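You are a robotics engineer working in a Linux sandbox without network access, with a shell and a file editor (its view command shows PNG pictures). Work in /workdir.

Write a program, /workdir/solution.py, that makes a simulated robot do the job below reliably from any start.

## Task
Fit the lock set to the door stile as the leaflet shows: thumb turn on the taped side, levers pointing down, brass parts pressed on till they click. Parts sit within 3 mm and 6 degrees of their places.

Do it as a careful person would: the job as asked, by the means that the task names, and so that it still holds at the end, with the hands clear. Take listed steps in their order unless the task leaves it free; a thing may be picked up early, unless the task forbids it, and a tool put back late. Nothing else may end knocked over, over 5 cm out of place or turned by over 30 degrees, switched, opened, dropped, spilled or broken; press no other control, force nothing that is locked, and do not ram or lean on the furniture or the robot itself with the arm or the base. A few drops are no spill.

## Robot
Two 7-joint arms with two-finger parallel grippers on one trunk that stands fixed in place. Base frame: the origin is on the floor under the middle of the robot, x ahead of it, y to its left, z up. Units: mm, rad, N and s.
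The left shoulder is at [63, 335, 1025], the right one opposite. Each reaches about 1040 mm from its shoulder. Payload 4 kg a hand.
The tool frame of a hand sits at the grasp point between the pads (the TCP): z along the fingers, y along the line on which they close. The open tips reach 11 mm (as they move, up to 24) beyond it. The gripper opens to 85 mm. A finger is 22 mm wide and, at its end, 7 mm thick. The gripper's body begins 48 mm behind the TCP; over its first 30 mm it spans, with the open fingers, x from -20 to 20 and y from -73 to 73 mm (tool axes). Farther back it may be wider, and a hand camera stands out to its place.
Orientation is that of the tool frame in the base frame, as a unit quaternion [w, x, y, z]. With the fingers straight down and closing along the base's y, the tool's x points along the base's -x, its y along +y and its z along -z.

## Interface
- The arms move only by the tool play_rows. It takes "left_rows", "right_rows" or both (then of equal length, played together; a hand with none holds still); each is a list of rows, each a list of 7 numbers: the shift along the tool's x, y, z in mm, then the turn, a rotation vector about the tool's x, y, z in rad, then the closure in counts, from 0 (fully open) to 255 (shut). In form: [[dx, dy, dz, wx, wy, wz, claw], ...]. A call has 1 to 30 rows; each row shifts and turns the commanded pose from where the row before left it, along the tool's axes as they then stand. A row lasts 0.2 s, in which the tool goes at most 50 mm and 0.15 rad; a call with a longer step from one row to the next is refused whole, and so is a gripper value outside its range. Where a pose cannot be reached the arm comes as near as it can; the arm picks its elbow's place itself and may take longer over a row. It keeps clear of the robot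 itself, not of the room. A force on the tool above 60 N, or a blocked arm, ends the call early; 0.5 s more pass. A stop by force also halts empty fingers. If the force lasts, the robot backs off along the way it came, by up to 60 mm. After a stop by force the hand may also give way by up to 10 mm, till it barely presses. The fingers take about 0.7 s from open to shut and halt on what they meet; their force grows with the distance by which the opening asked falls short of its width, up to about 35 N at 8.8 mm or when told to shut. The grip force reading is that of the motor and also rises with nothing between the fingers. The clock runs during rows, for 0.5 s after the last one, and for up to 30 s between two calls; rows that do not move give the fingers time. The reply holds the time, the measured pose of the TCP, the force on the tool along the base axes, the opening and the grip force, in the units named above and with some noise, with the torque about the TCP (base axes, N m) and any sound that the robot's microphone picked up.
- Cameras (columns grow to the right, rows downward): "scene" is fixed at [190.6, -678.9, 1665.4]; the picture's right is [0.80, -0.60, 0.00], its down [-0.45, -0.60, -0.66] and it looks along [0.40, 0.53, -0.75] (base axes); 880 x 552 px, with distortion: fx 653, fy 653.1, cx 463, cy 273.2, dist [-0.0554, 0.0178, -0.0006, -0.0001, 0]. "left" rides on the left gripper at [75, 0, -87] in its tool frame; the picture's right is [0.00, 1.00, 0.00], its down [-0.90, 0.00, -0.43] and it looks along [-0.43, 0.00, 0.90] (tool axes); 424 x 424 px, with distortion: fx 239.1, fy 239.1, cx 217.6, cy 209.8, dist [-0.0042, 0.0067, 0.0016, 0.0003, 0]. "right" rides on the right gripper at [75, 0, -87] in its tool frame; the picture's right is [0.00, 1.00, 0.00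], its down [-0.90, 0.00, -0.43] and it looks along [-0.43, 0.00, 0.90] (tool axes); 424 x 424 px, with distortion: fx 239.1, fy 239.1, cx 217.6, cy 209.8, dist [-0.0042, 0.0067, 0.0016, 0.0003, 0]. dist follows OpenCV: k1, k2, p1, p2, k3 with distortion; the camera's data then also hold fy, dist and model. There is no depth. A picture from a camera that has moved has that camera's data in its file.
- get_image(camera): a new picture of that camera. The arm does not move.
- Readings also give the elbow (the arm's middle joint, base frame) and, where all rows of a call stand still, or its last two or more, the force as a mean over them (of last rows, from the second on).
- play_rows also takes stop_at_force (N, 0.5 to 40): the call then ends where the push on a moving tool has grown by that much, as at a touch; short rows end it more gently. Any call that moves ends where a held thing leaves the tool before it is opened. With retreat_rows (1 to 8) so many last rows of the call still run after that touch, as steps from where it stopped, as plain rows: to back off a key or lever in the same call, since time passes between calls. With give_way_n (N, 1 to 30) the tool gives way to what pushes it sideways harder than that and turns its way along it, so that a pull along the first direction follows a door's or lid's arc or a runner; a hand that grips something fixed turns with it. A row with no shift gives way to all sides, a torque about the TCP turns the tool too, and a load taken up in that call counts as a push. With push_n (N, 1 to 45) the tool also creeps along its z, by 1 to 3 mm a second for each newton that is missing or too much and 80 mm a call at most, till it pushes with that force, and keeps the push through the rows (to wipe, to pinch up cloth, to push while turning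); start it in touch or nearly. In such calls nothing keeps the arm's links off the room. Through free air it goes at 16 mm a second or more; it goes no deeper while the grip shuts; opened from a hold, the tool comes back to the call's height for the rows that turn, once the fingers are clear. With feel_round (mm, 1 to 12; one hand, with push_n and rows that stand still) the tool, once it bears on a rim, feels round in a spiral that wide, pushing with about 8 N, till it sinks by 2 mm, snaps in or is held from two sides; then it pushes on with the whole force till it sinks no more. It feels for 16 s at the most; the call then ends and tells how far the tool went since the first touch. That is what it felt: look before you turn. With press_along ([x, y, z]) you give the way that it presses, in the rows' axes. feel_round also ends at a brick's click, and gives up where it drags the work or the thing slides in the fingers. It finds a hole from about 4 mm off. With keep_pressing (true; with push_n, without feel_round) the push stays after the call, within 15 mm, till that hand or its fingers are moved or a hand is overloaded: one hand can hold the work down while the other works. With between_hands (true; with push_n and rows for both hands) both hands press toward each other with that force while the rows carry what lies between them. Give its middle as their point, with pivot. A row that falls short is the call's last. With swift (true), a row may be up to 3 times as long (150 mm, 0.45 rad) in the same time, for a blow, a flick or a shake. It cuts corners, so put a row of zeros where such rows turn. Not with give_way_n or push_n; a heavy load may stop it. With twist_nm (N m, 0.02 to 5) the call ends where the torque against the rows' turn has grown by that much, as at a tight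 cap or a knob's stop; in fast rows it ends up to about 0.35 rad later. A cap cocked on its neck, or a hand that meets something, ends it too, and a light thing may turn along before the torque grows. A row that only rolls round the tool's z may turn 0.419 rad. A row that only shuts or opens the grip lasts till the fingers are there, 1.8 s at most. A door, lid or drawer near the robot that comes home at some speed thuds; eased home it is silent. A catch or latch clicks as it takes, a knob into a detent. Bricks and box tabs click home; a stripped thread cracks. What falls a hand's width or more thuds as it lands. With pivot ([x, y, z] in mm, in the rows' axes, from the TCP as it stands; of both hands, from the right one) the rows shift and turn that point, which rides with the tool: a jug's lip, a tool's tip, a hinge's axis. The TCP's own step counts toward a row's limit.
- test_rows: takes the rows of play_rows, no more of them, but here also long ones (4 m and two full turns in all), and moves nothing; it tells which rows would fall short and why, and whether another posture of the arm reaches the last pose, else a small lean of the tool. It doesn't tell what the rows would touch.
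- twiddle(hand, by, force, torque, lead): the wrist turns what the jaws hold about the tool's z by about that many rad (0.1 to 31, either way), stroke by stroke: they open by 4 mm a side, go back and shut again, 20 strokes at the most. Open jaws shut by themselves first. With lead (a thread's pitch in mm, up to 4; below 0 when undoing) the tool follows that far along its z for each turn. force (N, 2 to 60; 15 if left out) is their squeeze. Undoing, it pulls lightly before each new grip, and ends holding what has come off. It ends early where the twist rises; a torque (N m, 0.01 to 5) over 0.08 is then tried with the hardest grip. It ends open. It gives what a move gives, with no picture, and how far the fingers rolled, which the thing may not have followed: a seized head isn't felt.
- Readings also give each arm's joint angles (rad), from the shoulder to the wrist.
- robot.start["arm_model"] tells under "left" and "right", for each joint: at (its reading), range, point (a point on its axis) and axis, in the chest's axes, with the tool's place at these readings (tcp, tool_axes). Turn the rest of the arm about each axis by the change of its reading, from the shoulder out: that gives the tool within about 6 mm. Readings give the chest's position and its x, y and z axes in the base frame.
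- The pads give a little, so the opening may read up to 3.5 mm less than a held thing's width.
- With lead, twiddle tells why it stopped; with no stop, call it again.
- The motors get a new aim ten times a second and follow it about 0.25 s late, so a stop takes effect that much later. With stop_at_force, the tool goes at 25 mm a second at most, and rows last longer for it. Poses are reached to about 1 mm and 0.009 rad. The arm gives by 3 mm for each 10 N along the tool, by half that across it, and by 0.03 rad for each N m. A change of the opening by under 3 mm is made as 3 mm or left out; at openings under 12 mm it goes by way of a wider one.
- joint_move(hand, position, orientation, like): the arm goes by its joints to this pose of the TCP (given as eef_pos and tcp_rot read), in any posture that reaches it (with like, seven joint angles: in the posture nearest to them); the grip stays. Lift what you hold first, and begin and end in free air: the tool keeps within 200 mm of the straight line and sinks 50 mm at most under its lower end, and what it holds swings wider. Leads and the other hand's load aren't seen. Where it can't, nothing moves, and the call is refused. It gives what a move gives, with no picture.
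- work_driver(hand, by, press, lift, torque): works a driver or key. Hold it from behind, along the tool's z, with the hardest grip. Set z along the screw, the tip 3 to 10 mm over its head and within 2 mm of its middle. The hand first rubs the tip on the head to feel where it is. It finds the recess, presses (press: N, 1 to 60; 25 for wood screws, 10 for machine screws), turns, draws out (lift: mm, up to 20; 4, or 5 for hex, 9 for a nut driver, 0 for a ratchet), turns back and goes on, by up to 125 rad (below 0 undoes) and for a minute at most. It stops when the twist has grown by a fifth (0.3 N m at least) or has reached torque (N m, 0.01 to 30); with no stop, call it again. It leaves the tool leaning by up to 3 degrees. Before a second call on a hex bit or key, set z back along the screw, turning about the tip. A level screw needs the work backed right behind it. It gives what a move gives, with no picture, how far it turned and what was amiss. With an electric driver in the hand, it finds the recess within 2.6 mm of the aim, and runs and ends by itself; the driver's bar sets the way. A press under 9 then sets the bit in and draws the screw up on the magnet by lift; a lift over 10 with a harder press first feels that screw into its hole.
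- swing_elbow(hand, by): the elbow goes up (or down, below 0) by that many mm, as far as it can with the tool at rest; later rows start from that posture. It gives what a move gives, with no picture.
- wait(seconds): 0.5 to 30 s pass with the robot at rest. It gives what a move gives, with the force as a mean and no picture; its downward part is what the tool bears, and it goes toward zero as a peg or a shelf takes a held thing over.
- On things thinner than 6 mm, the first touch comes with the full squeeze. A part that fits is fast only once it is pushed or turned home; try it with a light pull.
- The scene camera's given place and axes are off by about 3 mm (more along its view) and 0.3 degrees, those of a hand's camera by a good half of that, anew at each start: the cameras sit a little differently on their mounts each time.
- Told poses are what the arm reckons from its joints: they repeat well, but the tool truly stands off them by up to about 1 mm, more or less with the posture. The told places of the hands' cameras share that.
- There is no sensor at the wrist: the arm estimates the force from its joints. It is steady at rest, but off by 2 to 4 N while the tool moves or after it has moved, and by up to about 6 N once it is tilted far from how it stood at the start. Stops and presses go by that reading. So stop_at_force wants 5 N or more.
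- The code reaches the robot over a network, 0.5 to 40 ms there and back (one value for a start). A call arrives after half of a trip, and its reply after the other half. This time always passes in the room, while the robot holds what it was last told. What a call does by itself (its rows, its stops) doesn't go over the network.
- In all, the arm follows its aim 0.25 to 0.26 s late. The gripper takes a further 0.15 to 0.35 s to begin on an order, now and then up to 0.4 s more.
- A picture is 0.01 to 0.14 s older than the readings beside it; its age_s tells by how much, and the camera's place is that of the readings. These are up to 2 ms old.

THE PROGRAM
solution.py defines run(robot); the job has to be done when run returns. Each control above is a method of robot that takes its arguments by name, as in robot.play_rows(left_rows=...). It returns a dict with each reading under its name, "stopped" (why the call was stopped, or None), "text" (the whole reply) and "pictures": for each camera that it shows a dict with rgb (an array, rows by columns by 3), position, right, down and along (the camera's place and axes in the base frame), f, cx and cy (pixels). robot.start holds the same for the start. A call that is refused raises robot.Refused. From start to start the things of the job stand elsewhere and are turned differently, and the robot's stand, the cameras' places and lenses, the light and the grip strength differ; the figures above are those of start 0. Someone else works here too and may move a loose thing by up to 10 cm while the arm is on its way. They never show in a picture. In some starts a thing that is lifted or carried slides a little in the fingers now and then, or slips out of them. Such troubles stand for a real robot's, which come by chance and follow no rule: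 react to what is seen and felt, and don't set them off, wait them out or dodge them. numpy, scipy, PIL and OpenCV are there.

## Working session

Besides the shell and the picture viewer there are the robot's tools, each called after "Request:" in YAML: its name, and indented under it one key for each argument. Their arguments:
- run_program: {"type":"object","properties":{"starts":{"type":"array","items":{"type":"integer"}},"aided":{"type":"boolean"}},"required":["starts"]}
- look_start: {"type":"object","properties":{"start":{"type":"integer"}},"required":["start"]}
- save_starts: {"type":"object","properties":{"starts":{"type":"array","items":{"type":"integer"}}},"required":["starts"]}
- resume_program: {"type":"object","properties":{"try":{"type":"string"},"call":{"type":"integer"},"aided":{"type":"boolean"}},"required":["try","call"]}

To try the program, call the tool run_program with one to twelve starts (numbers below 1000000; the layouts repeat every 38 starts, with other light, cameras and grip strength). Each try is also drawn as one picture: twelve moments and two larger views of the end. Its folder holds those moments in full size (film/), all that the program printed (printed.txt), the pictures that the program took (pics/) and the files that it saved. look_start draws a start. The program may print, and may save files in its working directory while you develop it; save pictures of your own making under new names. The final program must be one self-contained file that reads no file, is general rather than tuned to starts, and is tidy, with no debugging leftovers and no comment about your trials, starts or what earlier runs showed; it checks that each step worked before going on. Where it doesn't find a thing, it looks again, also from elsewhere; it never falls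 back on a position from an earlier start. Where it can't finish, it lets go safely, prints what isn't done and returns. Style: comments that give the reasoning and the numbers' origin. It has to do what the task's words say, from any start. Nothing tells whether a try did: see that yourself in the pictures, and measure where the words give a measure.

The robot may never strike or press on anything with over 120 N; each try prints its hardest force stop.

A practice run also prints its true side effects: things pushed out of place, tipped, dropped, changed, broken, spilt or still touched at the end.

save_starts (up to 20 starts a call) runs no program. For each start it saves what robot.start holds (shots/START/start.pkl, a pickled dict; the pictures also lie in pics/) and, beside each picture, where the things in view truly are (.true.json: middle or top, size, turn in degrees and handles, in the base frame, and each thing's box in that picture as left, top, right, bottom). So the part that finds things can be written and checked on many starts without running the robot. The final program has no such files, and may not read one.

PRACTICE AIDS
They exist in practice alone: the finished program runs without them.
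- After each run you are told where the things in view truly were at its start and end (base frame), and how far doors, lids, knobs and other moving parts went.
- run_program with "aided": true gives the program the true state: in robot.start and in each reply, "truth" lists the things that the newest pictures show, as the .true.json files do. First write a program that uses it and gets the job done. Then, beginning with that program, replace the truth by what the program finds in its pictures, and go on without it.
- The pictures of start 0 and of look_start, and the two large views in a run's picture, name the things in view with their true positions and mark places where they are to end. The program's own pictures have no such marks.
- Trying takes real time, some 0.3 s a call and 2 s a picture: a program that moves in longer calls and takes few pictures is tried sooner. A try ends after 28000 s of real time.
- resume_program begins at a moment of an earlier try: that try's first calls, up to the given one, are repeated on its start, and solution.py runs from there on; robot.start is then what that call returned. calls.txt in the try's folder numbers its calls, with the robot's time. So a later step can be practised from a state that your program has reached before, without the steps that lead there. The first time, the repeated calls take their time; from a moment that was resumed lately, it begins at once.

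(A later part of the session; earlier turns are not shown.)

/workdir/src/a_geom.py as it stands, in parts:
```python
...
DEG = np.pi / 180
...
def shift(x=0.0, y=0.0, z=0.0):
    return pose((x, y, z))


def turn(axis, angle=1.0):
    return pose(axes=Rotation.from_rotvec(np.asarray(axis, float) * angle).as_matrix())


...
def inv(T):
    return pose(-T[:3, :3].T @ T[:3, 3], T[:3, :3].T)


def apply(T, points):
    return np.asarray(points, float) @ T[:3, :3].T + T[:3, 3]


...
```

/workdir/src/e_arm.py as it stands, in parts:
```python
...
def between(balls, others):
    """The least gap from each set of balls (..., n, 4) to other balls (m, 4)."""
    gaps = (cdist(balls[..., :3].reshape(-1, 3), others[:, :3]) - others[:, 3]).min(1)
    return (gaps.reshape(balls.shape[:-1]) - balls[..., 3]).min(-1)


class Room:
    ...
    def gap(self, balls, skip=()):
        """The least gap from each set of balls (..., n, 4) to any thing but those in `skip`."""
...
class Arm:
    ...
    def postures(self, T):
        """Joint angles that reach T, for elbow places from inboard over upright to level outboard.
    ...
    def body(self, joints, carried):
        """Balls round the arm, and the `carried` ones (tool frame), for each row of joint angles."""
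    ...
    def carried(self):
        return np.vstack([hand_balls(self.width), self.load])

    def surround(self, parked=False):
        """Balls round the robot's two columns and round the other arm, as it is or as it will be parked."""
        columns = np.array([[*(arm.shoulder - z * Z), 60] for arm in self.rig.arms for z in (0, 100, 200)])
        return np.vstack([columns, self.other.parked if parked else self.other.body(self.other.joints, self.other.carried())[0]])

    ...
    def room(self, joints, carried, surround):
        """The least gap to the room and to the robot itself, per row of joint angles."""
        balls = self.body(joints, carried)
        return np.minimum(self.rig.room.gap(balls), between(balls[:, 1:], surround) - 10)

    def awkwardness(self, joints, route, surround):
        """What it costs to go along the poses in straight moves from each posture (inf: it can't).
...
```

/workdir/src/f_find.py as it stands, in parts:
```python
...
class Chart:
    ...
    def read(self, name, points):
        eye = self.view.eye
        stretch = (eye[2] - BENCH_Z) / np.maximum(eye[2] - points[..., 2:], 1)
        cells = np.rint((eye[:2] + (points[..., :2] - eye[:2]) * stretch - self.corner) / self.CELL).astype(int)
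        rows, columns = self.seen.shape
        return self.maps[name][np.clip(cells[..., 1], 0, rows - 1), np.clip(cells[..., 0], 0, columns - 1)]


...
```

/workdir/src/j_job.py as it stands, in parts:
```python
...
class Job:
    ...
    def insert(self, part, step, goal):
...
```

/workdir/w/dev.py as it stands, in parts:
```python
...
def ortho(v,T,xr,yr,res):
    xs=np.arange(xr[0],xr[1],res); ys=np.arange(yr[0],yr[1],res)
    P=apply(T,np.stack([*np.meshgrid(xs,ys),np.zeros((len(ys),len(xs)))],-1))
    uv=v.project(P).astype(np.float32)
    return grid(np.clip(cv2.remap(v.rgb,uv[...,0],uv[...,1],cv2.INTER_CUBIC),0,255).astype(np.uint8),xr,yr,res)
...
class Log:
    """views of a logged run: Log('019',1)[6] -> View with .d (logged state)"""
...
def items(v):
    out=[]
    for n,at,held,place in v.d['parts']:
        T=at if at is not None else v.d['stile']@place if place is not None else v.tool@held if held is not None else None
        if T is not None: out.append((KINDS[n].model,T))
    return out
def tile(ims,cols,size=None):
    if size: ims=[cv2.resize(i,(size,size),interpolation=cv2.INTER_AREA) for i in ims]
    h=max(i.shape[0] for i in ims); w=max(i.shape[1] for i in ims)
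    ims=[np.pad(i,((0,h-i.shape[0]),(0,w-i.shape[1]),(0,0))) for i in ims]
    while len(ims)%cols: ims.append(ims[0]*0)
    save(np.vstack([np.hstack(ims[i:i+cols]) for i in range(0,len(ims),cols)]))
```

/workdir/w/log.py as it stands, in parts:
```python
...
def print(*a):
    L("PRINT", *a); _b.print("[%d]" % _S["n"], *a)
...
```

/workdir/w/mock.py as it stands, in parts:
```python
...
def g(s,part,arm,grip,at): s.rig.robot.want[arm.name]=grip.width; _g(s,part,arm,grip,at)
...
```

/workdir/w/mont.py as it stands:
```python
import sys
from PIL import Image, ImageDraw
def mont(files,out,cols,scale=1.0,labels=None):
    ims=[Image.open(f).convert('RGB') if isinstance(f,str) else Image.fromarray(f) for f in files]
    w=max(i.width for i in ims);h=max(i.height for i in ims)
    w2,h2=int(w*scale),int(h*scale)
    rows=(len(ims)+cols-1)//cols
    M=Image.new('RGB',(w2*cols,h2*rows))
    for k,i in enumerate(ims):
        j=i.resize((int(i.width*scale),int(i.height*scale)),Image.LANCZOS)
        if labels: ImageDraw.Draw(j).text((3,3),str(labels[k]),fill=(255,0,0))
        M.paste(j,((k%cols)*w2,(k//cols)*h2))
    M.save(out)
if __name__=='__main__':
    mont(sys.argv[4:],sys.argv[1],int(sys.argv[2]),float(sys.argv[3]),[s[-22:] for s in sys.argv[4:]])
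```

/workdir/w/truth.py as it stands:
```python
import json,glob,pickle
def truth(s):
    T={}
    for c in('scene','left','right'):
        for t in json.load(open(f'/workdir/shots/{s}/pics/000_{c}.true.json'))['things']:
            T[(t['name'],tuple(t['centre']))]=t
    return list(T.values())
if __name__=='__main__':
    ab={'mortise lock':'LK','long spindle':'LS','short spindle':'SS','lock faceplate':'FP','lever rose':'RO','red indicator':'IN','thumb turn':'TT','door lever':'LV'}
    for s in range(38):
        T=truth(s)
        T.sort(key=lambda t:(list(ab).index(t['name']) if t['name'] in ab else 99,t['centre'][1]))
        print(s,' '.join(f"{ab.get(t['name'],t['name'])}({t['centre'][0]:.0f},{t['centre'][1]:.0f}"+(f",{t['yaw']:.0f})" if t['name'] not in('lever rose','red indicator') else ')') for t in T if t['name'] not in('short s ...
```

```bash
cd /workdir; cat w/dev.py w/lv.py w/mock.py; cat runs/019_start3/printed.txt; sed -n 25,32p runs/019_start3/calls.txt | cut -c1-250
```

```text
import sys,glob,json,pickle,os
sys.path.insert(0,'/workdir/w')
for _f in sorted(glob.glob('/workdir/src/[a-y]_*.py')): exec(compile(open(_f).read(),_f,'exec'))
from mont import mont
from vt import loadpic,save,grid
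def qpose(p,q): return pose(p,Rotation.from_quat([q[1],q[2],q[3],q[0]]).as_matrix())
def overlay(view,items,S=3,crop=None,gamma=1.0,screens=()):
    im=cv2.resize(np.clip(view.rgb,0,255),None,fx=S,fy=S,interpolation=cv2.INTER_CUBIC)
    im=(255*(np.clip(im,0,255)/255)**gamma).astype(np.uint8); allp=[]
    for model,T in items:
        tr=Trace(view,model,T,3,screens)
        if not tr.count: continue
        m,w,_=tr.match(T,0.8); allp.append(tr.pixels)
        for u,ww in zip(tr.pixels,w):
            cv2.circle(im,tuple(np.round(((u+.5)*S-.5)*16).astype(int)),14,(0,255,0) if ww>0.4 else (255,0,0),-1,cv2.LINE_AA,4)
    if crop is not None and allp:
        p=np.vstack(allp); lo=np.maximum(p.min(0)-crop,0)*S; hi=(p.max(0)+crop)*S
        im=im[int(lo[1]):int(hi[1]),int(lo[0]):int(hi[0])]
    return np.ascontiguousarray(im)
def fitshape(build,p0,obs,slack,iters=(4,3,2,1.3,1,0.8,0.8),psig=3.0):
    """obs: list of [T,[views]]; fits shape params shared and poses"""
    p=np.array(p0,float); starts=[o[0].copy() for o in obs]
    st=1/np.maximum(np.multiply(slack,[1,1,1,DEG,DEG,DEG]),1e-6)**2
    for w in iters:
      for rep in range(2):
        n=len(p); H=np.eye(n)/psig**2; g=(np.array(p0)-p)/psig**2; blocks=[]
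        for o,s0 in zip(obs,starts):
            T=o[0]; off=inv(s0)@T
            A=np.diag(st); b=-st*np.r_[off[:3,3],rotvec(off)]; C=np.zeros((6,n))
            for v in o[1]:
                tr=Trace(v,build(p),T,np.ceil(2*w+1))
                if not tr.count: continue
                miss,wt,sl=tr.match(T,w); sl=sl@T[:3,:3]; J=np.hstack([sl,np.cross(tr.local,sl)]); wt=wt/(1.5*w)**2
                eye=apply(inv(T),v.eye); step=3.0*np.linalg.norm(eye)/v.focal[0]
                P0=np.vstack([e[0] for s in build(p) if s.drawn for e in s.edges(eye,step)])
                from scipy.spatial import cKDTree
                idx=cKDTree(P0).query(tr.local)[1]; Jp=np.zeros((tr.count,n))
                for k in range(n):
                    for eps in (1e-4,-1e-4):
                        q=p.copy(); q[k]+=eps
                        P1=np.vstack([e[0] for s in build(q) if s.drawn for e in s.edges(eye,step)])
                        if len(P1)==len(P0): Jp[:,k]=(((P1-P0)[idx]/eps)*sl).sum(1); break
                A+=J.T@(wt[:,None]*J); b+=J.T@(wt*miss); C+=J.T@(wt[:,None]*Jp); H+=Jp.T@(wt[:,None]*Jp); g+=Jp.T@(wt*miss)
            Ai=np.linalg.inv(A); H-=C.T@Ai@C; g-=C.T@Ai@b; blocks.append((Ai,b,C))
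        dp=np.linalg.solve(H,g); p+=dp
        for o,(Ai,b,C) in zip(obs,blocks):
            s=Ai@(b-C@dp); o[0]=o[0]@shift(*s[:3])@turn(s[3:])
    return p,np.sqrt(np.diag(np.linalg.inv(H)))
np.set_printoptions(precision=2,suppress=True,linewidth=160)
def calib(pic):
    v=View(pic,MOUNT); T=scan(OPEN_HAND,np.eye(4),[v],spread(4,4,6,0.5)); T,sc=fit(OPEN_HAND,T,[v],[1.5,1.5,2,.15,.15,.15],reach=2.5)
    return inv(T)@MOUNT,sc
class Run:
    def __init__(s,name):
        s.dir=glob.glob(f'/workdir/runs/{name}*')[0]; s.fix={}; s.mount={}; s.told={}
        st=int(s.dir.split('start')[-1])
        f=f'/workdir/shots/{st}/start.pkl'
        d=pickle.load(open(f,'rb'))
        for h in('left','right'):
            s.told[h]=inv(qpose(d[h+'_eef_pos'],d[h+'_tcp_rot']))@View(d['pictures'][h]).frame
            s.mount[h],sc=calib(d['pictures'][h])
    def files(s,h): return sorted(glob.glob(f'{s.dir}/pics/*_{h}.png'))
    def view(s,n,h,width=85):
        pic=loadpic(f'{s.dir}/pics/{n:03d}_{h}.png' if isinstance(n,int) else n)
        if h=='scene': return View(pic)
        tool=View(pic).frame@inv(s.told[h]); v=View(pic,tool@s.mount[h],[(hand_shape(width),tool)]); v.tool=tool
        return v
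def ortho(v,T,xr,yr,res):
    xs=np.arange(xr[0],xr[1],res); ys=np.arange(yr[0],yr[1],res)
    P=apply(T,np.stack([*np.meshgrid(xs,ys),np.zeros((len(ys),len(xs)))],-1))
    uv=v.project(P).astype(np.float32)
    return grid(np.clip(cv2.remap(v.rgb,uv[...,0],uv[...,1],cv2.INTER_CUBIC),0,255).astype(np.uint8),xr,yr,res)
class Fake:
    class Refused(Exception): pass
    def __init__(s,st=0): s.start=pickle.load(open(f'/workdir/shots/{st}/start.pkl','rb'))
def setj(arm,q):
    T=arm.chain(q)[2][0]; r=arm.rig.reading; x,y,z,w=Rotation.from_matrix(T[:3,:3]).as_quat()
    r[arm.name+'_joint angles']=list(q); r[arm.name+'_eef_pos']=list(T[:3,3]); r[arm.name+'_tcp_rot']=[w,x,y,z]; arm.aimed=T
def survey(run):
    S,vs=pickle.load(open(run+'/views.pkl','rb')); fs=sorted(glob.glob(run+'/pics/*.png'))
    fs=[f for n in('scene','left','right') for f in fs if f.endswith(f'000_{n}.png')]+[f for f in fs if '/000_' not in f]
    out=[]
    for f,d in zip(fs,vs):
        v=View(loadpic(f),d['frame'],[(hand_shape(85),d['tool'])] if d['tool'] is not None else []); out.append(v)
    return S,out
from truth import truth
def truepose(t):
    c=t['centre']; a=t['yaw']*DEG; n=t['name']
    if n=='mortise lock': return shift(c[0],c[1],829)@turn(Z,a+np.pi/2)
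    if n=='lock faceplate': return shift(c[0],c[1],763)@turn(Z,a+np.pi/2)
    if 'spindle' in n: return aim(c,turn(Z,a)[:3,0],Z)
    return shift(c[0],c[1],740)@turn(Z,a)
SURVEYS=sorted(glob.glob('/workdir/runs/018_start*'),key=lambda r:int(r.split('start')[-1])%38)
KINDS=make_kinds()
class Log:
    """views of a logged run: Log('019',1)[6] -> View with .d (logged state)"""
    def __init__(s,run,st):
        s.dir=f'/workdir/runs/{run}_start{st}'; s.d=pickle.load(open(s.dir+'/views.pkl','rb'))
        fs={h:sorted(glob.glob(f'{s.dir}/pics/*_{h}.png')) for h in('left','right')}
        for d in s.d: d['file']=fs[d['arm']].pop(0) if fs[d['arm']] else None
    def __len__(s): return len(s.d)
    def __getitem__(s,i):
        d=s.d[i]; v=View(loadpic(d['file']),d['frame'],[(hand_shape(d['width']),d['tool'])]); v.d=d; v.tool=d['tool']; return v
def items(v):
    out=[]
    for n,at,held,place in v.d['parts']:
        T=at if at is not None else v.d['stile']@place if place is not None else v.tool@held if held is not None else None
        if T is not None: out.append((KINDS[n].model,T))
    return out
def tile(ims,cols,size=None):
    if size: ims=[cv2.resize(i,(size,size),interpolation=cv2.INTER_AREA) for i in ims]
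    h=max(i.shape[0] for i in ims); w=max(i.shape[1] for i in ims)
    ims=[np.pad(i,((0,h-i.shape[0]),(0,w-i.shape[1]),(0,0))) for i in ims]
    while len(ims)%cols: ims.append(ims[0]*0)
    save(np.vstack([np.hstack(ims[i:i+cols]) for i in range(0,len(ims),cols)]))
# lv.py RUN size cols [o] start:idx,idx ...
from dev import *
run,size,cols=sys.argv[1],int(sys.argv[2]),int(sys.argv[3]); ov='o' in sys.argv; ims=[]
for a in sys.argv[4:]:
    if a=='o': continue
    st,idx=a.split(':'); lg=Log(run,st)
    for i in idx.split(','):
        v=lg[int(i)]; im=overlay(v,items(v) if ov else [],S=2); cv2.putText(im,f'{st}:{i}',(10,40),0,1.3,(255,0,255),3); ims.append(im)
tile(ims,cols,size)
# kinematic mock: whole job without vision, to catch planning errors
import p1, dev, sys, time
from dev import *
class Mock(Fake):
    def bind(s,job): s.job=job; s.rig=job.rig; s.cmd={a.name:a.at for a in s.rig.arms}; s.t=0; s.n=0; s.low=1e9; s.want=None
    def out(s,heard=None): r=s.rig.reading; r['stopped']=None; r['heard']=heard; r['time']=s.t; s.n+=1; return r
    def put(s,arm,q):
        a=arm.aimed; setj(arm,q); arm.aimed=a
    def play_rows(s,left_rows=None,right_rows=None,**o):
        arm=s.rig.arms[0 if left_rows else 1]; rows=left_rows or right_rows
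        for r in rows:
            assert np.linalg.norm(r[:3])<=50 and np.linalg.norm(r[3:6])<=.15
            s.cmd[arm.name]=T=s.cmd[arm.name]@shift(*r[:3])@turn(r[3:6])
            q,ok=arm.follow(arm.joints[None],T)
            if not ok[0]: print('   !! row falls short',arm.name,T[:3,3],q[0])
            s.put(arm,q[0]); s.t+=.2
        s.t+=.5; w=85*(1-rows[-1][6]/255)
        if rows[-1][6]==255: w=s.want.get(arm.name,0) if s.want else 0
        s.rig.reading[arm.name+'_gripper_width']=w
        return s.out('snap' if 'push_n' in o and o['push_n']>19 else None)
    def joint_move(s,hand,position,orientation,like):
        arm=s.rig.arms[hand=='right']; s.t+=3*np.abs(arm.joints-like).max()+.5; s.put(arm,np.array(like)); s.cmd[hand]=qpose(position,orientation); return s.out()
    def get_image(s,camera):
        arm=s.rig.arms[camera=='right']; C=arm.at@MOUNT; p=dict(s.start0['pictures'][camera]); p.update(position=C[:3,3],right=C[:3,0],along=C[:3,2]); return {'pictures':{camera:p}}
dev.fit=lambda m,T,*a,**k:(T,.6); dev.scan=lambda m,T,*a,**k:T
Bench.refresh=lambda *a,**k:None
_g=Job.grasp
def g(s,part,arm,grip,at): s.rig.robot.want[arm.name]=grip.width; _g(s,part,arm,grip,at)
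Job.grasp=g
_l=Job.let_go
def l(s,arm,w): s.rig.robot.want[arm.name]=0; _l(s,arm,w)
Job.let_go=l
p1.Fake=Mock
for st in map(int,sys.argv[1:]):
    t=time.time(); job=p1.layout(st); r=job.rig.robot; r.start0=dict(r.start); r.bind(job); r.want={}
    for a in job.rig.arms: r.put(a,a.joints); a.aimed=a.haven=a.at; r.cmd[a.name]=a.at
    job.share_out()
    try:
        while job.next_step():
            s=job.next_step()
            if job.parts[s].at is None: job.bench.fix(job.parts[s],s.place); job.parts[s].done=True; continue
            job.do(s)
        for a in job.rig.arms: a.park()
    except Trouble as e: print('STOP',e)
    print(st,'sim %.0f calls %d cpu %.0f'%(r.t,r.n,time.time()-t),flush=True)
[29] lock: it slipped out of the fingers
[228] short spindle: the fingers shut to 0 mm, not to 6
[561] left rose: the left arm finds no clear way to [ 321. -367.  875.]
[564] left rose: the left arm finds no clear way to [ 321. -367.  875.]
[694] right lever: it slipped out of the fingers
[828] left lever: it slipped out of the fingers
[908] The lock set is fitted.
time 1409.1 calls 908 cpu 96
25 55.5 s play_rows
26 56.4 s play_rows
27 57.7 s play_rows
28 58.6 s play_rows
29 60.1 s play_rows
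30 61.0 s play_rows
31 62.3 s play_rows
32 64.5 s play_rows
```

```bash
cd /workdir; cat > w/h1.py <<'E'
from dev import *
C={'lock':(0,0,-30),'faceplate':(0,0,-1.5),'long spindle':(0,0,0),'short spindle':(0,0,0),'indicator':(0,0,10.5),'thumb turn':(0,0,18.2),'rose':(0,0,5),'lever':(-45,0,29)}
np.set_printoptions(precision=1,suppress=True)
for st in sys.argv[2:]:
    lg=Log(sys.argv[1],st)
    for i,d in enumerate(lg.d):
        for n,at,held,place in d['parts']:
            if held is None: continue
            p=apply(d['tool']@held,C[n]); ts=[t for t in d['truth'] or [] if t['name'].endswith(n)]
            if not ts: print(st,i,n,'-'); continue
            t=min(ts,key=lambda t:np.linalg.norm(t['centre']-p)); T=d['tool']@held
            print(st,i,d['arm'][0],n,'true in tool',apply(inv(d['tool']),t['centre']),'est',apply(held,C[n]),'tilt',t['tilt'],'est %.1f'%(np.arccos(abs(T[2,2]))/DEG),'yaw',t['yaw'])
E
python w/h1.py 019 0 1 3 5 | head -90; python -c "
import json,glob
for t in json.load(open(glob.glob('/workdir/shots/0/pics/*scene.true.json')[0]))['things'] if isinstance(json.load(open(glob.glob('/workdir/shots/0/pics/*scene.true.json')[0])),dict) else json.load(open(glob.glob('/workdir/shots/0/pics/*scene.true.json')[0])): print({k:v for k,v in t.items() if k in('name','size','centre','yaw')})"
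```

```text
0 11 l lock true in tool [-57.4   1.7  30. ] est [-57.4   0.   30.3] tilt 0 est 0.1 yaw -54.0
1 6 l lock true in tool [-61.5  -1.6  28.3] est [-57.9   0.   30.4] tilt 0 est 0.2 yaw -72.0
1 7 l lock true in tool [-61.7  -1.7  28.8] est [-58.7   0.   28.4] tilt 2 est 0.1 yaw -90.0
1 8 l lock true in tool [-61.8  -1.8  28.7] est [-58.7   0.   28.2] tilt 2 est 0.1 yaw -90.0
1 12 r short spindle true in tool [24.9  0.2 36.6] est [26.1  0.  36.9] tilt 1 est 89.7 yaw -94.0
1 13 r short spindle true in tool [26.9 -0.9 37.4] est [22.5  0.2 21.6] tilt 11 est 89.7 yaw 90.0
1 14 r short spindle true in tool [26.6 -1.3 37.3] est [22.3  0.2 22. ] tilt 11 est 90.0 yaw 90.0
1 15 r short spindle true in tool [-3.8 -0.5 52.8] est [22.2  0.2 22.5] tilt 74 est 89.7 yaw 88.0
1 16 r short spindle true in tool [-3.6 -0.8 52.7] est [13.   0.4  6.4] tilt 88 est 89.3 yaw 73.0
3 9 r lock true in tool [-59.1  -2.6  31.4] est [-57.5   0.   32. ] tilt 0 est 0.2 yaw -52.0
3 10 r lock true in tool [-58.7  -2.   30.7] est [-57.8  -0.   32.2] tilt 0 est 0.3 yaw -90.0
3 11 r lock true in tool [-58.7  -1.6  31.3] est [-57.4  -0.1  33.4] tilt 1 est 0.4 yaw -90.0
3 15 r long spindle true in tool [38.  -0.5 44.8] est [39.7  0.  44.8] tilt 0 est 89.8 yaw -53.0
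3 16 r long spindle true in tool [37.6 -1.1 44.3] est [38.2 -0.2 45.6] tilt 2 est 89.8 yaw 90.0
3 17 r long spindle true in tool [37.3 -1.3 44.6] est [38.3 -0.2 45. ] tilt 1 est 89.9 yaw 90.0
3 22 r short spindle true in tool [25.1 -0.2 35.8] est [26.7  0.  36.7] tilt 1 est 89.8 yaw -52.0
3 23 r short spindle true in tool [25.9 -0.7 36.4] est [28.1 -0.1 33.9] tilt 4 est 90.0 yaw 90.0
3 24 r short spindle true in tool [25.6 -1.  36.6] est [28.7 -0.1 32.7] tilt 5 est 89.9 yaw 90.0
3 32 r short spindle true in tool [19.3 -1.  40.1] est [19.6  0.  39.4] tilt 0 est 89.9 yaw 76.0
3 33 r short spindle true in tool [18.7 -1.3 39.7] est [19.3 -0.1 38.2] tilt 1 est 89.8 yaw 90.0
3 34 r short spindle true in tool [19.8 -0.6 39.6] est [19.3 -0.1 38.1] tilt 1 est 89.8 yaw 90.0
3 39 r faceplate true in tool [-41.9  -0.1  17.4] est [-42.1   0.   19.4] tilt 0 est 0.1 yaw 37.0
3 40 r faceplate true in tool [-43.1  -0.4  17.6] est [-42.4  -0.   20.1] tilt 0 est 0.2 yaw -90.0
3 41 r faceplate true in tool [-42.8  -0.4  17.8] est [-42.    0.   19.8] tilt 1 est 0.1 yaw -90.0
3 46 l indicator true in tool [ 1.9 -0.9 29.1] est [ 6.8  0.  26.1] tilt 0 est 0.1 yaw -164.0
3 48 l indicator true in tool [ 1.4  1.2 29.7] est [ 5.6 -0.  25.6] tilt 86 est 89.8 yaw 1.0
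3 49 l indicator true in tool [ 1.3  1.6 29.7] est [ 4.8 -0.2 26.5] tilt 86 est 89.9 yaw 1.0
3 53 r thumb turn true in tool [ 2.2 -1.3 29.2] est [ 4.6  0.  28.9] tilt 0 est 0.1 yaw -117.0
3 54 r thumb turn true in tool [ 3.1 -0.7 29.4] est [ 5.2 -0.1 28.2] tilt 91 est 89.9 yaw 78.0
3 55 r thumb turn true in tool [ 3.5 -0.9 30.1] est [ 5.2 -0.1 28.5] tilt 91 est 89.9 yaw 102.0
3 59 r rose true in tool [-3.6 -0.1 19.1] est [-3.   0.  19.1] tilt 0 est 0.1 yaw -134.0
3 61 r rose true in tool [-4.4 -2.2 20.6] est [-2.   0.  19.8] tilt 90 est 89.9 yaw -1.0
3 62 r rose true in tool [-4.8 -1.9 20.5] est [-1.8  0.1 19.5] tilt 90 est 89.7 yaw -1.0
3 67 r rose true in tool [-5.5 -1.  19.9] est [-6.   0.  19.4] tilt 0 est 0.2 yaw -75.0
3 68 r rose true in tool [-5.9 -0.7 19.8] est [-6.5 -0.  20.2] tilt 0 est 1.6 yaw -55.0
3 71 l rose true in tool [-3.6  0.5 19.1] est [-3.4  0.  18.9] tilt 0 est 0.4 yaw -63.0
3 73 l rose true in tool [-6.1 -0.1 19.2] est [-4.5 -0.1 20. ] tilt 90 est 89.8 yaw 180.0
3 74 l rose true in tool [-5.6  0.6 19.2] est [-3.3 -0.2 18.4] tilt 91 est 90.0 yaw -179.0
3 78 l lever true in tool [-15.3 -19.   16. ] est [-15.1 -19.2  16.8] tilt 90 est 90.0 yaw 170.0
3 82 l lever true in tool [ 10.5 -19.7  17. ] est [ 14.9 -19.2  17.2] tilt 90 est 90.0 yaw -133.0
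3 83 l lever true in tool [ 10.5 -18.4  17.4] est [ 12.7 -19.3  17.8] tilt 47 est 46.8 yaw 170.0
3 86 r lever true in tool [-36.4  -0.5  30.2] est [-37.6   0.   29.5] tilt 92 est 89.9 yaw 82.0
3 87 r lever true in tool [-36.8  -0.7  29.2] est [-37.7   0.1  31.5] tilt 91 est 89.8 yaw 94.0
3 91 r lever true in tool [-14.7  18.7  15.5] est [-14.5  19.2  16.7] tilt 90 est 90.0 yaw 149.0
3 92 r lever true in tool [-15.6  19.2  16.9] est [-14.8  19.1  17.4] tilt 47 est 46.8 yaw -10.0
3 97 r lever true in tool [ 6.9 20.  24. ] est [ 9.3 19.2 25.2] tilt 90 est 89.7 yaw 116.0
3 98 r lever true in tool [ 7.9 18.5 23.3] est [ 8.8 19.1 24.5] tilt 44 est 43.8 yaw -154.0
3 100 l lever true in tool [-39.8   1.4  28.7] est [-37.8   0.   29.1] tilt 90 est 89.8 yaw 151.0
3 101 l lever true in tool [-40.6   1.5  28.9] est [-39.6   0.2  29.3] tilt 90 est 89.8 yaw 180.0
5 6 l lock true in tool [-56.1   1.   31.4] est [-57.1   0.   30.3] tilt 0 est 0.2 yaw -56.0
5 7 l lock true in tool [-56.2   1.   32.1] est [-56.2   0.1  32. ] tilt 1 est 0.4 yaw -90.0
5 8 l lock true in tool [-55.7   0.8  31.2] est [-56.2   0.   32.1] tilt 1 est 0.3 yaw -90.0
5 9 l lock true in tool [-52.5   0.5  42.9] est [-57.2   0.   20.2] tilt 22 est 0.5 yaw -90.0
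5 10 l lock true in tool [-52.    0.7  43.3] est [-51.7   0.1  31.7] tilt 7 est 0.3 yaw -90.0
5 11 l lock true in tool [-46.5   0.9  55.3] est [-52.4   0.1  33. ] tilt 25 est 0.3 yaw -90.0
5 12 l lock true in tool [-46.2   0.7  55.6] est [-51.    0.1  47.1] tilt 9 est 0.5 yaw -89.0
{'name': 'mortise lock', 'centre': [538.0, 296.0, 799.0], 'size': [24.0, 180.0, 102.0], 'yaw': -54.0}
{'name': 'long spindle', 'centre': [635.0, -457.0, 764.0], 'size': [108.0, 8.0, 8.0], 'yaw': -99.0}
{'name': 'short spindle', 'centre': [576.0, -448.0, 763.0], 'size': [76.0, 6.0, 6.0], 'yaw': -99.0}
{'name': 'lock faceplate', 'centre': [694.0, -467.0, 761.0], 'size': [24.0, 180.0, 3.0], 'yaw': -9.0}
{'name': 'lever rose', 'centre': [681.0, -224.0, 745.0], 'size': [50.0, 50.0, 10.0], 'yaw': -168.0}
{'name': 'lever rose', 'centre': [693.0, -304.0, 745.0], 'size': [50.0, 50.0, 10.0], 'yaw': -77.0}
{'name': 'red indicator', 'centre': [774.0, 208.0, 750.0], 'size': [40.0, 40.0, 21.0], 'yaw': -22.0}
{'name': 'thumb turn', 'centre': [490.0, -188.0, 758.0], 'size': [40.0, 40.0, 37.0], 'yaw': 99.0}
{'name': 'door lever', 'centre': [712.0, 39.0, 749.0], 'size': [110.0, 19.0, 58.0], 'yaw': 145.0}
{'name': 'door lever', 'centre': [542.0, -317.0, 749.0], 'size': [110.0, 19.0, 58.0], 'yaw': 162.0}
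```

```bash
cd /workdir; python w/lv.py 019 560 3 o 3:18,19,36,49,62,101
```

```text
(no output)
```

View /workdir/w/m.png

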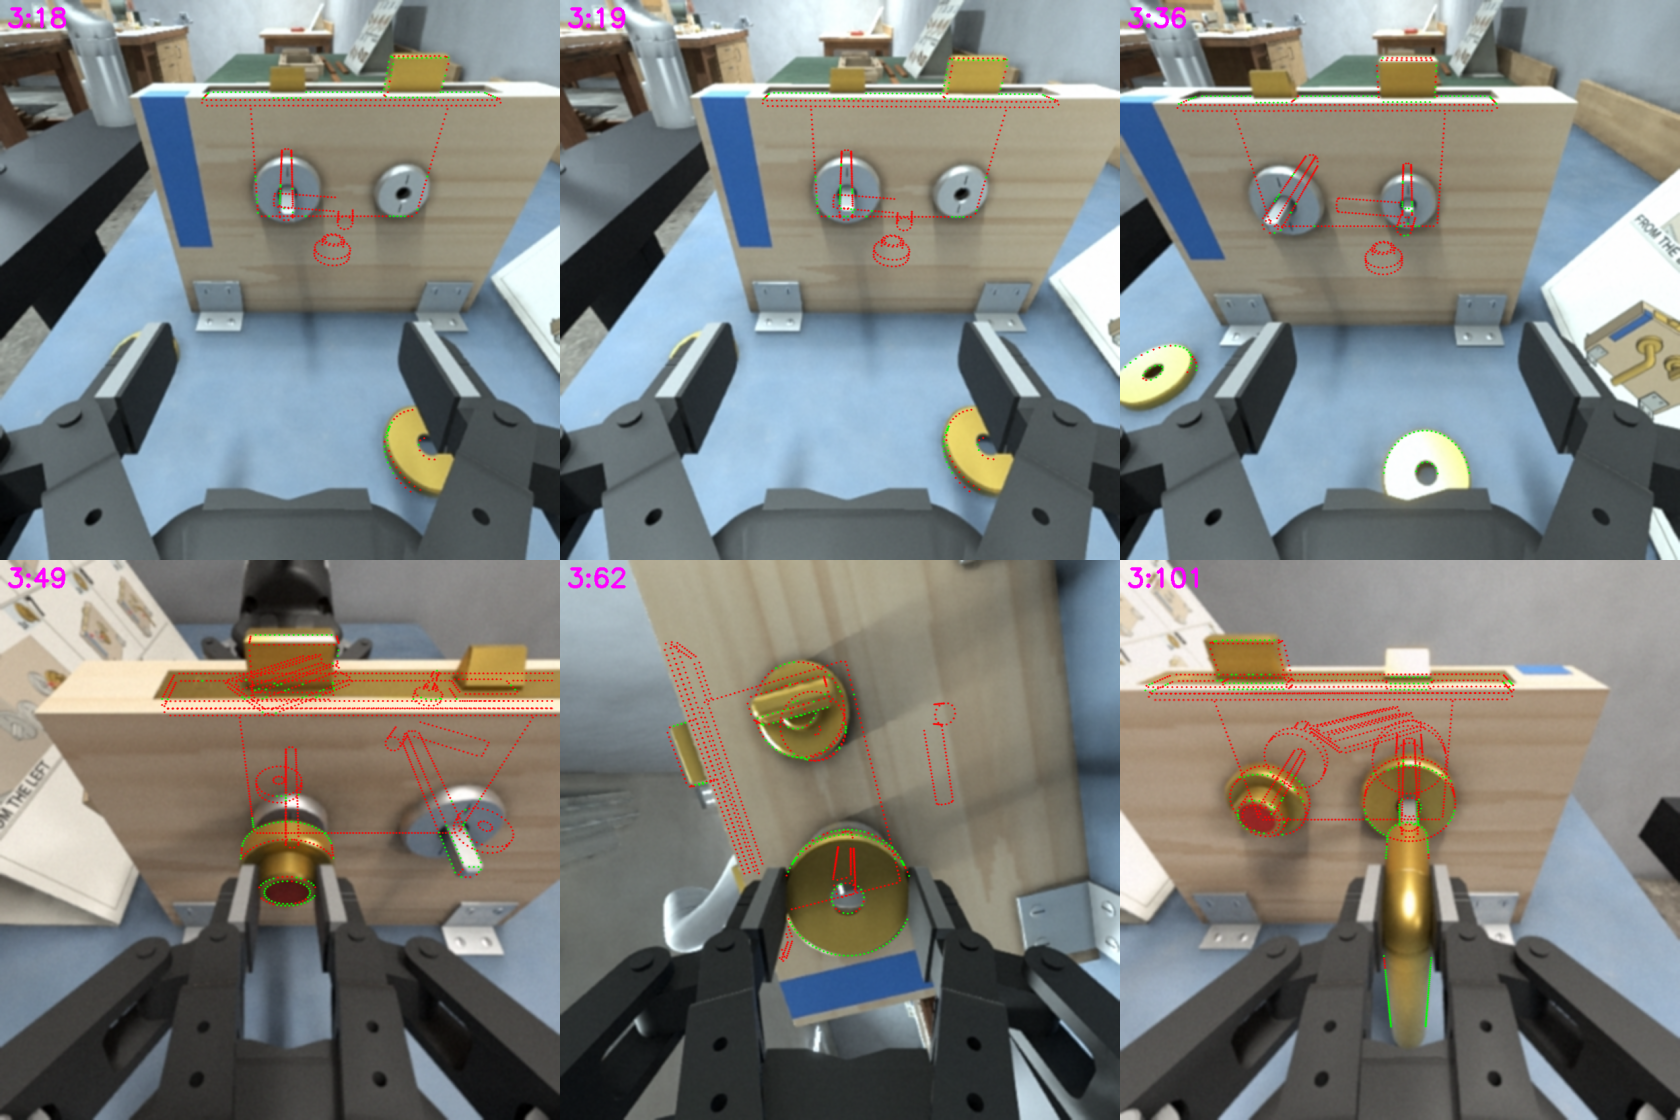

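```bash
cd /workdir
cat w/p1.py | head -40; cat > w/m2.py <<'E'
import sys; args=sys.argv[1:]; sys.argv=sys.argv[:1]
import mock
from mock import *
_t=Arm.travel
def t(s,T,then=()):
    try: _t(s,T,then)
    except Trouble as e:
        if 'clear' in str(e):
            sur=s.surround(); g=s.postures(T); c=s.awkwardness(g,[T,*then],sur); g=g[np.isfinite(c)]; car=s.carried()
            print('from',s.at[:3,3],s.joints,'goals',len(g))
            for q in g[:4]:
                b=s.body(np.linspace(s.joints,q,9),car)
                print(q,'room',s.rig.room.gap(b).round(),'self',(between(b[:,1:],sur)-10).round())
        raise
Arm.travel=t
sys.argv+=args; exec(open('/workdir/w/mock.py').read().split('p1.Fake=Mock')[1])
E
cd w; python m2.py 6 19 2>&1 | head -50
```

```text
# offline planning test on true layouts
from dev import *
import time
STXY=pickle.load(open('/workdir/w/stilexy.pkl','rb'))
def layout(st):
    job=Job(Fake(st)); b=job.bench; tr=truth(st); xy=STXY[st]
    b.stile=shift(xy[0],xy[1],920); b.room.put("fixed",STILE+BRACKETS+WALLS,b.stile)
    b.room.put("bench",[Box((-2000,2000),(-2000,2000),(0,BENCH_Z))],np.eye(4))
    for a in b.rig.arms: a.told_mount=a.mount=MOUNT
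    sv=View(b.rig.reading['pictures']['scene']); b.leaflet=find_leaflet([b.chart(sv)]*2,b.stile)
    if b.leaflet is not None: b.room.put('leaflet',LEAFLET,b.leaflet)
    names={'mortise lock':'lock','lock faceplate':'faceplate','lever rose':'rose','red indicator':'indicator','door lever':'lever'}
    for t in tr:
        n=names.get(t['name'],t['name']); ps=[p for p in b.all(n) if p.at is None]
        if not ps: continue
        p=ps[0]; c=t['centre']; a=t['yaw']*DEG; spot=shift(c[0],c[1],740)@turn(Z,a+(np.pi/2 if n in('lock','faceplate') else np.pi if n=='lever' else 0))
        b.lay(p,p.kind.lies[0],spot)
    ls=b.all('long spindle')[0]
    if ls.at is not None: b.lay(b.all('rest')[0],b.all('rest')[0].kind.lies[0],ls.spot@turn(Z,np.pi/2))
    return job
if __name__=='__main__':
  for st in map(int,sys.argv[1:]):
    job=layout(st); b=job.bench; out=[]; t0=time.time()
    job.share_out()
    while job.next_step():
        step=job.next_step(); part=job.parts[step]; part.done=True; pl=Planner(b,part,step.place); s=step.title.replace('right ','R').replace('left ','L')[:4]+':'
        if not pl.finals: out.append(s+'NOFINAL'); b.forget(part); b.fix(part,step.place); continue
        if part.at is None: s+='?'; arm,grip=min(pl.finals,key=pl.finals.get)
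        else:
            p=pl.pick(part.at)
            if p is None: s+='NOPICK'; arm,grip=min(pl.finals,key=pl.finals.get)
            else:
                c,arm,grip,T=p; s+='%s%.1f'%(arm.name[0],c)
                if c>=RELAY:
                    b.forget(part)
                    try: lie,spot,T=pl.relay(arm,grip); p=pl.pick(spot@lie.T); c,arm,grip,T=p; s+='>%s%.1f'%(arm.name[0],c)
                    except Trouble: s+='NORELAY'; arm,grip=min(pl.finals,key=pl.finals.get)
                if (arm,grip) not in pl.finals: grip=pl.meeting(arm,grip)[3]; arm=arm.other
        goal=pl.way_in(arm,grip)[1]; b.forget(part)
        try:
from [ 708.85 -244.3   864.86] [-0.6   1.67 -1.36  0.68  0.09  1.45  1.76] goals 7
[ 0.94  1.16  0.76  0.81 -0.19  1.01 -1.04] room [  81.    8.  -59. -107. -123. -106.  -66.   -6.   35.] self [128. 128. 128. 127. 127. 127. 127. 127. 128.]
[ 0.82  1.11  0.39  0.8   0.22  1.01 -1.22] room [ 81.  14. -39. -79. -90. -72. -39.  -0.  35.] self [128. 128. 128. 127. 127. 127. 127. 127. 127.]
[ 0.7   1.09 -0.    0.79  0.62  1.07 -1.38] room [ 81.  19. -23. -55. -62. -45. -28.  -3.  35.] self [128. 128. 128. 128. 127. 127. 127. 127. 127.]
[ 0.57  1.13 -0.39  0.78  0.98  1.18 -1.5 ] room [ 81.  25. -13. -40. -42. -47. -35. -12.  35.] self [128. 128. 128. 128. 128. 128. 127. 127. 127.]
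right rose: the right arm finds no clear way to [733.  29. 865.]
from [732.59  29.37 864.72] [ 0.48  1.2  -0.76  0.77  1.32  1.31 -1.57] goals 4
[-0.14  1.13  0.37  1.87 -1.87  1.7   1.1 ] room [ 40. -16. -41. -51. -22.  -3.  11. -17.  61.] self [128. 127. 127. 127. 127. 127. 127. 127. 127.]
[-0.4   1.09  0.    1.86 -1.72  1.4   1.17] room [ 40. -13. -39. -53. -38. -14.  10. -22.  62.] self [128. 127. 127. 127. 127. 127. 127. 127. 127.]
[-0.65  1.15 -0.37  1.85 -1.58  1.08  1.19] room [ 40. -11. -39. -61. -37. -17.  -6. -19.  61.] self [128. 128. 127. 127. 127. 127. 127. 127. 127.]
[-0.86  1.28 -0.7   1.84 -1.4   0.77  1.17] room [ 40.  -8. -41. -56. -41. -29. -27.  -5.  61.] self [128. 128. 128. 128. 128. 128. 128. 127. 127.]
right rose: the right arm finds no clear way to [ 626. -239.  864.]
6 sim 756 calls 438 cpu 28
from [558.86 -94.32 864.82] [-0.55  1.27 -0.72  1.6  -0.84  0.92  2.45] goals 11
[ 1.34  1.32  0.72  0.54  0.06  1.58 -1.82] room [  31.    0.  -59. -103. -116.  -95.  -72.  -30.   36.] self [128. 128. 128. 128. 128. 128. 128.  97.  29.]
[ 1.27  1.29  0.36  0.53  0.39  1.61 -1.92] room [ 31.  16. -38. -81. -96. -78. -64. -26.  36.] self [128. 128. 128. 128. 128. 128. 128.  86.  29.]
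[ 1.19  1.29  0.    0.52  0.72  1.66 -2.01] room [ 31.  28. -18. -60. -78. -62. -53. -19.  36.] self [128. 128. 128. 128. 128. 128. 128.  76.  29.]
[ 1.11  1.31 -0.36  0.51  1.04  1.74 -2.08] room [ 31.  34.  -8. -40. -60. -60. -43. -11.  36.] self [128. 128. 128. 128. 128. 128. 128.  65.  29.]
right rose: the right arm finds no clear way to [482. 176. 849.]
from [558.86 -94.32 864.82] [-0.55  1.27 -0.72  1.6  -0.84  0.92  2.45] goals 11
[ 1.34  1.32  0.72  0.54  0.06  1.58 -1.82] room [  31.    0.  -59. -103. -116.  -95.  -72.  -30.   36.] self [128. 128. 128. 128. 128. 128. 128.  97.  29.]
[ 1.27  1.29  0.36  0.53  0.39  1.61 -1.92] room [ 31.  16. -38. -81. -96. -78. -64. -26.  36.] self [128. 128. 128. 128. 128. 128. 128.  86.  29.]
[ 1.19  1.29  0.    0.52  0.72  1.66 -2.01] room [ 31.  28. -18. -60. -78. -62. -53. -19.  36.] self [128. 128. 128. 128. 128. 128. 128.  76.  29.]
[ 1.11  1.31 -0.36  0.51  1.04  1.74 -2.08] room [ 31.  34.  -8. -40. -60. -60. -43. -11.  36.] self [128. 128. 128. 128. 128. 128. 128.  65.  29.]
right rose: the right arm finds no clear way to [482. 176. 849.]
from [558.86 -94.32 864.82] [-0.55  1.27 -0.72  1.6  -0.84  0.92  2.45] goals 11
[1.34 1.32 0.72 0.54 0.06 1.58 1.32] room [  31.   17.  -39.  -90. -115. -109.  -71.  -25.   36.] self [128. 128. 128. 128. 128. 128. 128.  97.  29.]
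[1.27 1.29 0.36 0.53 0.39 1.61 1.22] room [ 31.  33. -16. -65. -94. -94. -63. -20.  36.] self [128. 128. 128. 128. 128. 128. 128.  86.  29.]
[1.19 1.29 0.   0.52 0.72 1.66 1.13] room [ 31.  32.   6. -42. -73. -78. -53. -13.  36.] self [128. 128. 128. 128. 128. 128. 128.  76.  29.]
[ 1.11  1.31 -0.36  0.51  1.04  1.74  1.07] room [ 31.  17.   1. -20. -54. -63. -43.  -6.  36.] self [128. 128. 128. 128. 128. 128. 128.  65.  29.]
right rose: the right arm finds no clear way to [482. 176. 849.]
from [558.86 -94.32 864.82] [-0.55  1.27 -0.72  1.6  -0.84  0.92  2.45] goals 11
[1.34 1.32 0.72 0.54 0.06 1.58 1.32] room [  31.   17.  -39.  -90. -115. -109.  -71.  -25.   36.] self [128. 128. 128. 128. 128. 128. 128.  97.  29.]
[1.27 1.29 0.36 0.53 0.39 1.61 1.22] room [ 31.  33. -16. -65. -94. -94. -63. -20.  36.] self [128. 128. 128. 128. 128. 128. 128.  86.  29.]
[1.19 1.29 0.   0.52 0.72 1.66 1.13] room [ 31.  32.   6. -42. -73. -78. -53. -13.  36.] self [128. 128. 128. 128. 128. 128. 128.  76.  29.]
[ 1.11  1.31 -0.36  0.51  1.04  1.74  1.07] room [ 31.  17.   1. -20. -54. -63. -43.  -6.  36.] self [128. 128. 128. 128. 128. 128. 128.  65.  29.]
right rose: the right arm finds no clear way to [482. 176. 849.]
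from [558.86 -94.32 864.82] [-0.55  1.27 -0.72  1.6  -0.84  0.92  2.45] goals 11
[ 1.34  1.32  0.72  0.54  0.06  1.58 -1.82] room [  31.    0.  -59. -103. -116.  -95.  -72.  -30.   36.] self [128. 128. 128. 128. 128. 128. 128.  97.  29.]
[ 1.27  1.29  0.36  0.53  0.39  1.61 -1.92] room [ 31.  16. -38. -81. -96. -78. -64. -26.  36.] self [128. 128. 128. 128. 128. 128. 128.  86.  29.]
[ 1.19  1.29  0.    0.52  0.72  1.66 -2.01] room [ 31.  28. -18. -60. -78. -62. -53. -19.  36.] self [128. 128. 128. 128. 128. 128. 128.  76.  29.]
[ 1.11  1.31 -0.36  0.51  1.04  1.74 -2.08] room [ 31.  34.  -8. -40. -60. -60. -43. -11.  36.] self [128. 128. 128. 128. 128. 128. 128.  65.  29.]
right rose: the right arm finds no clear way to [482. 176. 849.]
from [558.86 -94.32 864.82] [-0.55  1.27 -0.72  1.6  -0.84  0.92  2.45] goals 11
[ 1.34  1.32  0.72  0.54  0.06  1.58 -1.82] room [  31.    0.  -59. -103. -116.  -95.  -72.  -30.   36.] self [128. 128. 128. 128. 128. 128. 128.  97.  29.]
[ 1.27  1.29  0.36  0.53  0.39  1.61 -1.92] room [ 31.  16. -38. -81. -96. -78. -64. -26.  36.] self [128. 128. 128. 128. 128. 128. 128.  86.  29.]
[ 1.19  1.29  0.    0.52  0.72  1.66 -2.01] room [ 31.  28. -18. -60. -78. -62. -53. -19.  36.] self [128. 128. 128. 128. 128. 128. 128.  76.  29.]
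[ 1.11  1.31 -0.36  0.51  1.04  1.74 -2.08] room [ 31.  34.  -8. -40. -60. -60. -43. -11.  36.] self [128. 128. 128. 128. 128. 128. 128.  65.  29.]
right rose: the right arm finds no clear way to [482. 176. 849.]
from [558.86 -94.32 864.82] [-0.55  1.27 -0.72  1.6  -0.84  0.92  2.45] goals 11
```

```bash
cd /workdir; cut -c1-170 runs/019_start0/log.txt | grep -v sight | sed -n 1,40p; python - <<'E'
import sys; sys.path.insert(0,'/workdir/w')
from dev import *
lg=Log('019',0); print(len(lg))
for i,d in enumerate(lg.d):
    t=[t for t in d['truth'] or [] if 'mortise' in t['name']]
    if t and 11<i<40: print(i,d['arm'],d['frame'][:3,3],t[0]['centre'],t[0]['yaw'],t[0]['tilt'])
E
```

```text
   1     9  travel -> left [ 633.  178. 1157.] q[ 0.2  0.5  0.   0.8 -0.2  1.5  0.6]
   4    16  travel -> right [ 632. -371. 1158.] q[-0.4  0.6 -0.5  0.8  0.   1.6  0.8]
   8    33  travel -> left [ 500.   18. 1056.] q[ 0.5  0.5 -0.   1.3 -0.2  1.3  1.1]
  11    40  travel -> left [ 380.  390. 1150.] q[ 1.5 -0.2  1.4  1.5  0.2  1.6  2.6]
  12    43  travel -> right [ 498. -219. 1058.] q[-0.5  0.4 -0.8  1.5  0.   1.3  1.3]
  15    51  travel -> left [ 761.   66. 1042.] q[ 0.6  0.9  0.8  0.8 -0.8  1.2  0.8]
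  18    59  travel -> left [ 380.  390. 1150.] q[ 1.5 -0.2  1.5  1.5  0.2  1.6  2.6]
  19    61  travel -> right [ 737. -288. 1040.] q[-0.3  0.7 -0.5  1.  -0.   1.1  0.8]
  22    70  travel -> left [ 526.  376. 1056.] q[ 2.  -0.6  1.8  1.6  0.4  1.2  0.6]
  24    71 survey -> [669.1 -97.9 920.7] [-0.   0.   0.2] leaflet [ 884.9 -363.7] lock[537.9 297.4] long spindle[ 635.2 -459.4] short spindle[ 575.7 -449.6] faceplate[ 69
  24    71 do ======== lock cpu 24
  24    71  pick 
  24    71   pick -> 1.0 left #11 z[ 0.5  0.3 -0.8]
  25    78   travel -> right [ 380. -390. 1150.] q[-1.4  0.2 -1.5  1.5  0.2  1.6  2.5]
  26    86   travel -> left [506. 274. 956.] q[ 0.5  0.3  0.   2.1  0.9  0.7 -1.8]
  28    87   refresh -> ('pic9', (array([537.1, 297.7, 740.2]), 36), [([538.0, 296.0, 799.0], -54.0, 0)])
  32    91   refresh -> ('pic10', (array([537.4, 297.8, 739.8]), 36), [([538.0, 296.0, 799.0], -54.0, 0)])
  34    96   creep -> False left at [561.6 315.4 856.4] F[ 0.1 -4.1 -3.4] w21.6
  37    99   grasp -> width 10.1 F[ 0.7 -4.4 -2.9] off [-0.1  0.  -0.4] [0.  0.1 0. ]
  41   104   regard -> pic11 w10.1 off [-0.2 -0.   0.5] [ 0.   1.1 -0. ] [0.55, 0.54]
  41   104  pick -> left w10 #11
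  41   104  insert left w10 #11
  42   105    # left joint_move None stopped (left hand): the held thing left the tool; the commanded pose is now the measured one
  42   105  PRINT lock: it slipped out of the fingers
  42   105  recover 
  44   107  find [521.1 262.7 963.8]
  45   109   travel -> left [ 487.  231. 1056.] q[ 0.3  0.2 -0.1  1.6  0.3  1.2 -1.3]
  48   112   travel -> left [ 524.  310. 1056.] q[ 0.2  0.3 -0.   1.6  0.3  1.2 -1.1]
  51   117   travel -> left [ 622.  143. 1056.] q[ 0.4  0.5 -0.   1.2  0.1  1.2 -0.4]
  54   122   travel -> left [ 452.  -27. 1056.] q[ 0.9  0.4 -0.   1.4  0.2  1.2 -0.9]
  57   126   travel -> left [ 759.  271. 1042.] q[ 0.2  0.7  0.   0.9  0.3  1.1 -1.1]
  60   131   travel -> left [ 747.   34. 1039.] q[ 0.5  0.8 -0.   0.8  0.3  1.1 -0.6]
  63   138   travel -> right [ 498. -219. 1058.] q[-0.7  0.6 -1.2  1.4  0.3  1.3  1.1]
  66   150   travel -> left [ 380.  390. 1150.] q[ 1.5 -0.2  1.4  1.5  0.2  1.6  2.6]
  67   152   travel -> right [ 737. -288. 1040.] q[-0.5  0.8 -0.9  1.   0.3  1.1  0.6]
  70   156   travel -> right [ 634. -373. 1057.] q[-0.7  0.7 -1.   1.1  0.4  1.3  0.6]
  73   161   travel -> right [ 524. -573. 1058.] q[-1.2  0.7 -1.   1.2  0.3  1.4  1. ]
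  76   167   travel -> right [ 740. -497. 1057.] q[-0.5  0.9 -0.8  0.6  0.6  1.5  0. ]
  78   168  PRINT lock: it wasn't found
  78   168  recover 
78
12 left [ 519.92  264.81 1159.65] [445.0, 331.0, 750.0] -54.0 87
13 left [ 557.42  344.21 1160.05] [445.0, 331.0, 750.0] -54.0 87
14 left [ 668.77  144.09 1160.95] [445.0, 331.0, 750.0] -54.0 87
15 left [ 499.27  -26.81 1160.45] [445.0, 331.0, 750.0] -54.0 87
16 left [ 770.19  304.11 1150.98] [445.0, 331.0, 750.0] -54.0 87
17 left [ 771.45   33.89 1151.69] [445.0, 331.0, 750.0] -54.0 87
18 right [ 499.52 -168.1  1161.09] [445.0, 331.0, 750.0] -54.0 87
19 right [ 758.2  -269.22 1151.59] [445.0, 331.0, 750.0] -54.0 87
20 right [ 670.27 -337.65 1160.69] [445.0, 331.0, 750.0] -54.0 87
21 right [ 560.86 -538.44 1161.09] [445.0, 331.0, 750.0] -54.0 87
22 right [ 791.19 -498.41 1160.38] [445.0, 331.0, 750.0] -54.0 87
23 left [ 522.01  263.97 1160.85] [445.0, 331.0, 750.0] -54.0 87
24 left [ 558.91  342.77 1160.35] [445.0, 331.0, 750.0] -54.0 87
25 left [ 669.11  143.27 1160.65] [445.0, 331.0, 750.0] -54.0 87
26 left [ 500.09  -28.07 1160.45] [445.0, 331.0, 750.0] -54.0 87
27 left [ 771.4   304.07 1151.33] [445.0, 331.0, 750.0] -54.0 87
34 left [ 521.69  263.43 1160.75] [445.0, 331.0, 750.0] -54.0 87
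35 left [ 558.29  342.73 1160.35] [445.0, 331.0, 750.0] -54.0 87
36 left [ 668.61  142.48 1160.35] [445.0, 331.0, 750.0] -54.0 87
37 left [ 500.19  -27.68 1161.05] [445.0, 331.0, 750.0] -54.0 87
38 left [ 771.1   303.97 1151.74] [445.0, 331.0, 750.0] -54.0 87
```

```bash
cd /workdir; cat > w/t.py <<'E'
from dev import *
lg=Log('019',0); ims=[]
sp=shift(445,331,757)@turn(Z,36*DEG)
for i in (12,13,16): ims.append(ortho(lg[i],sp,(-110,110),(-80,80),0.4))
ims.append(cv2.resize(lg[12].rgb.astype(np.uint8),(400,400)))
tile(ims,2)
E
python w/t.py
```

```text
(no output)
```

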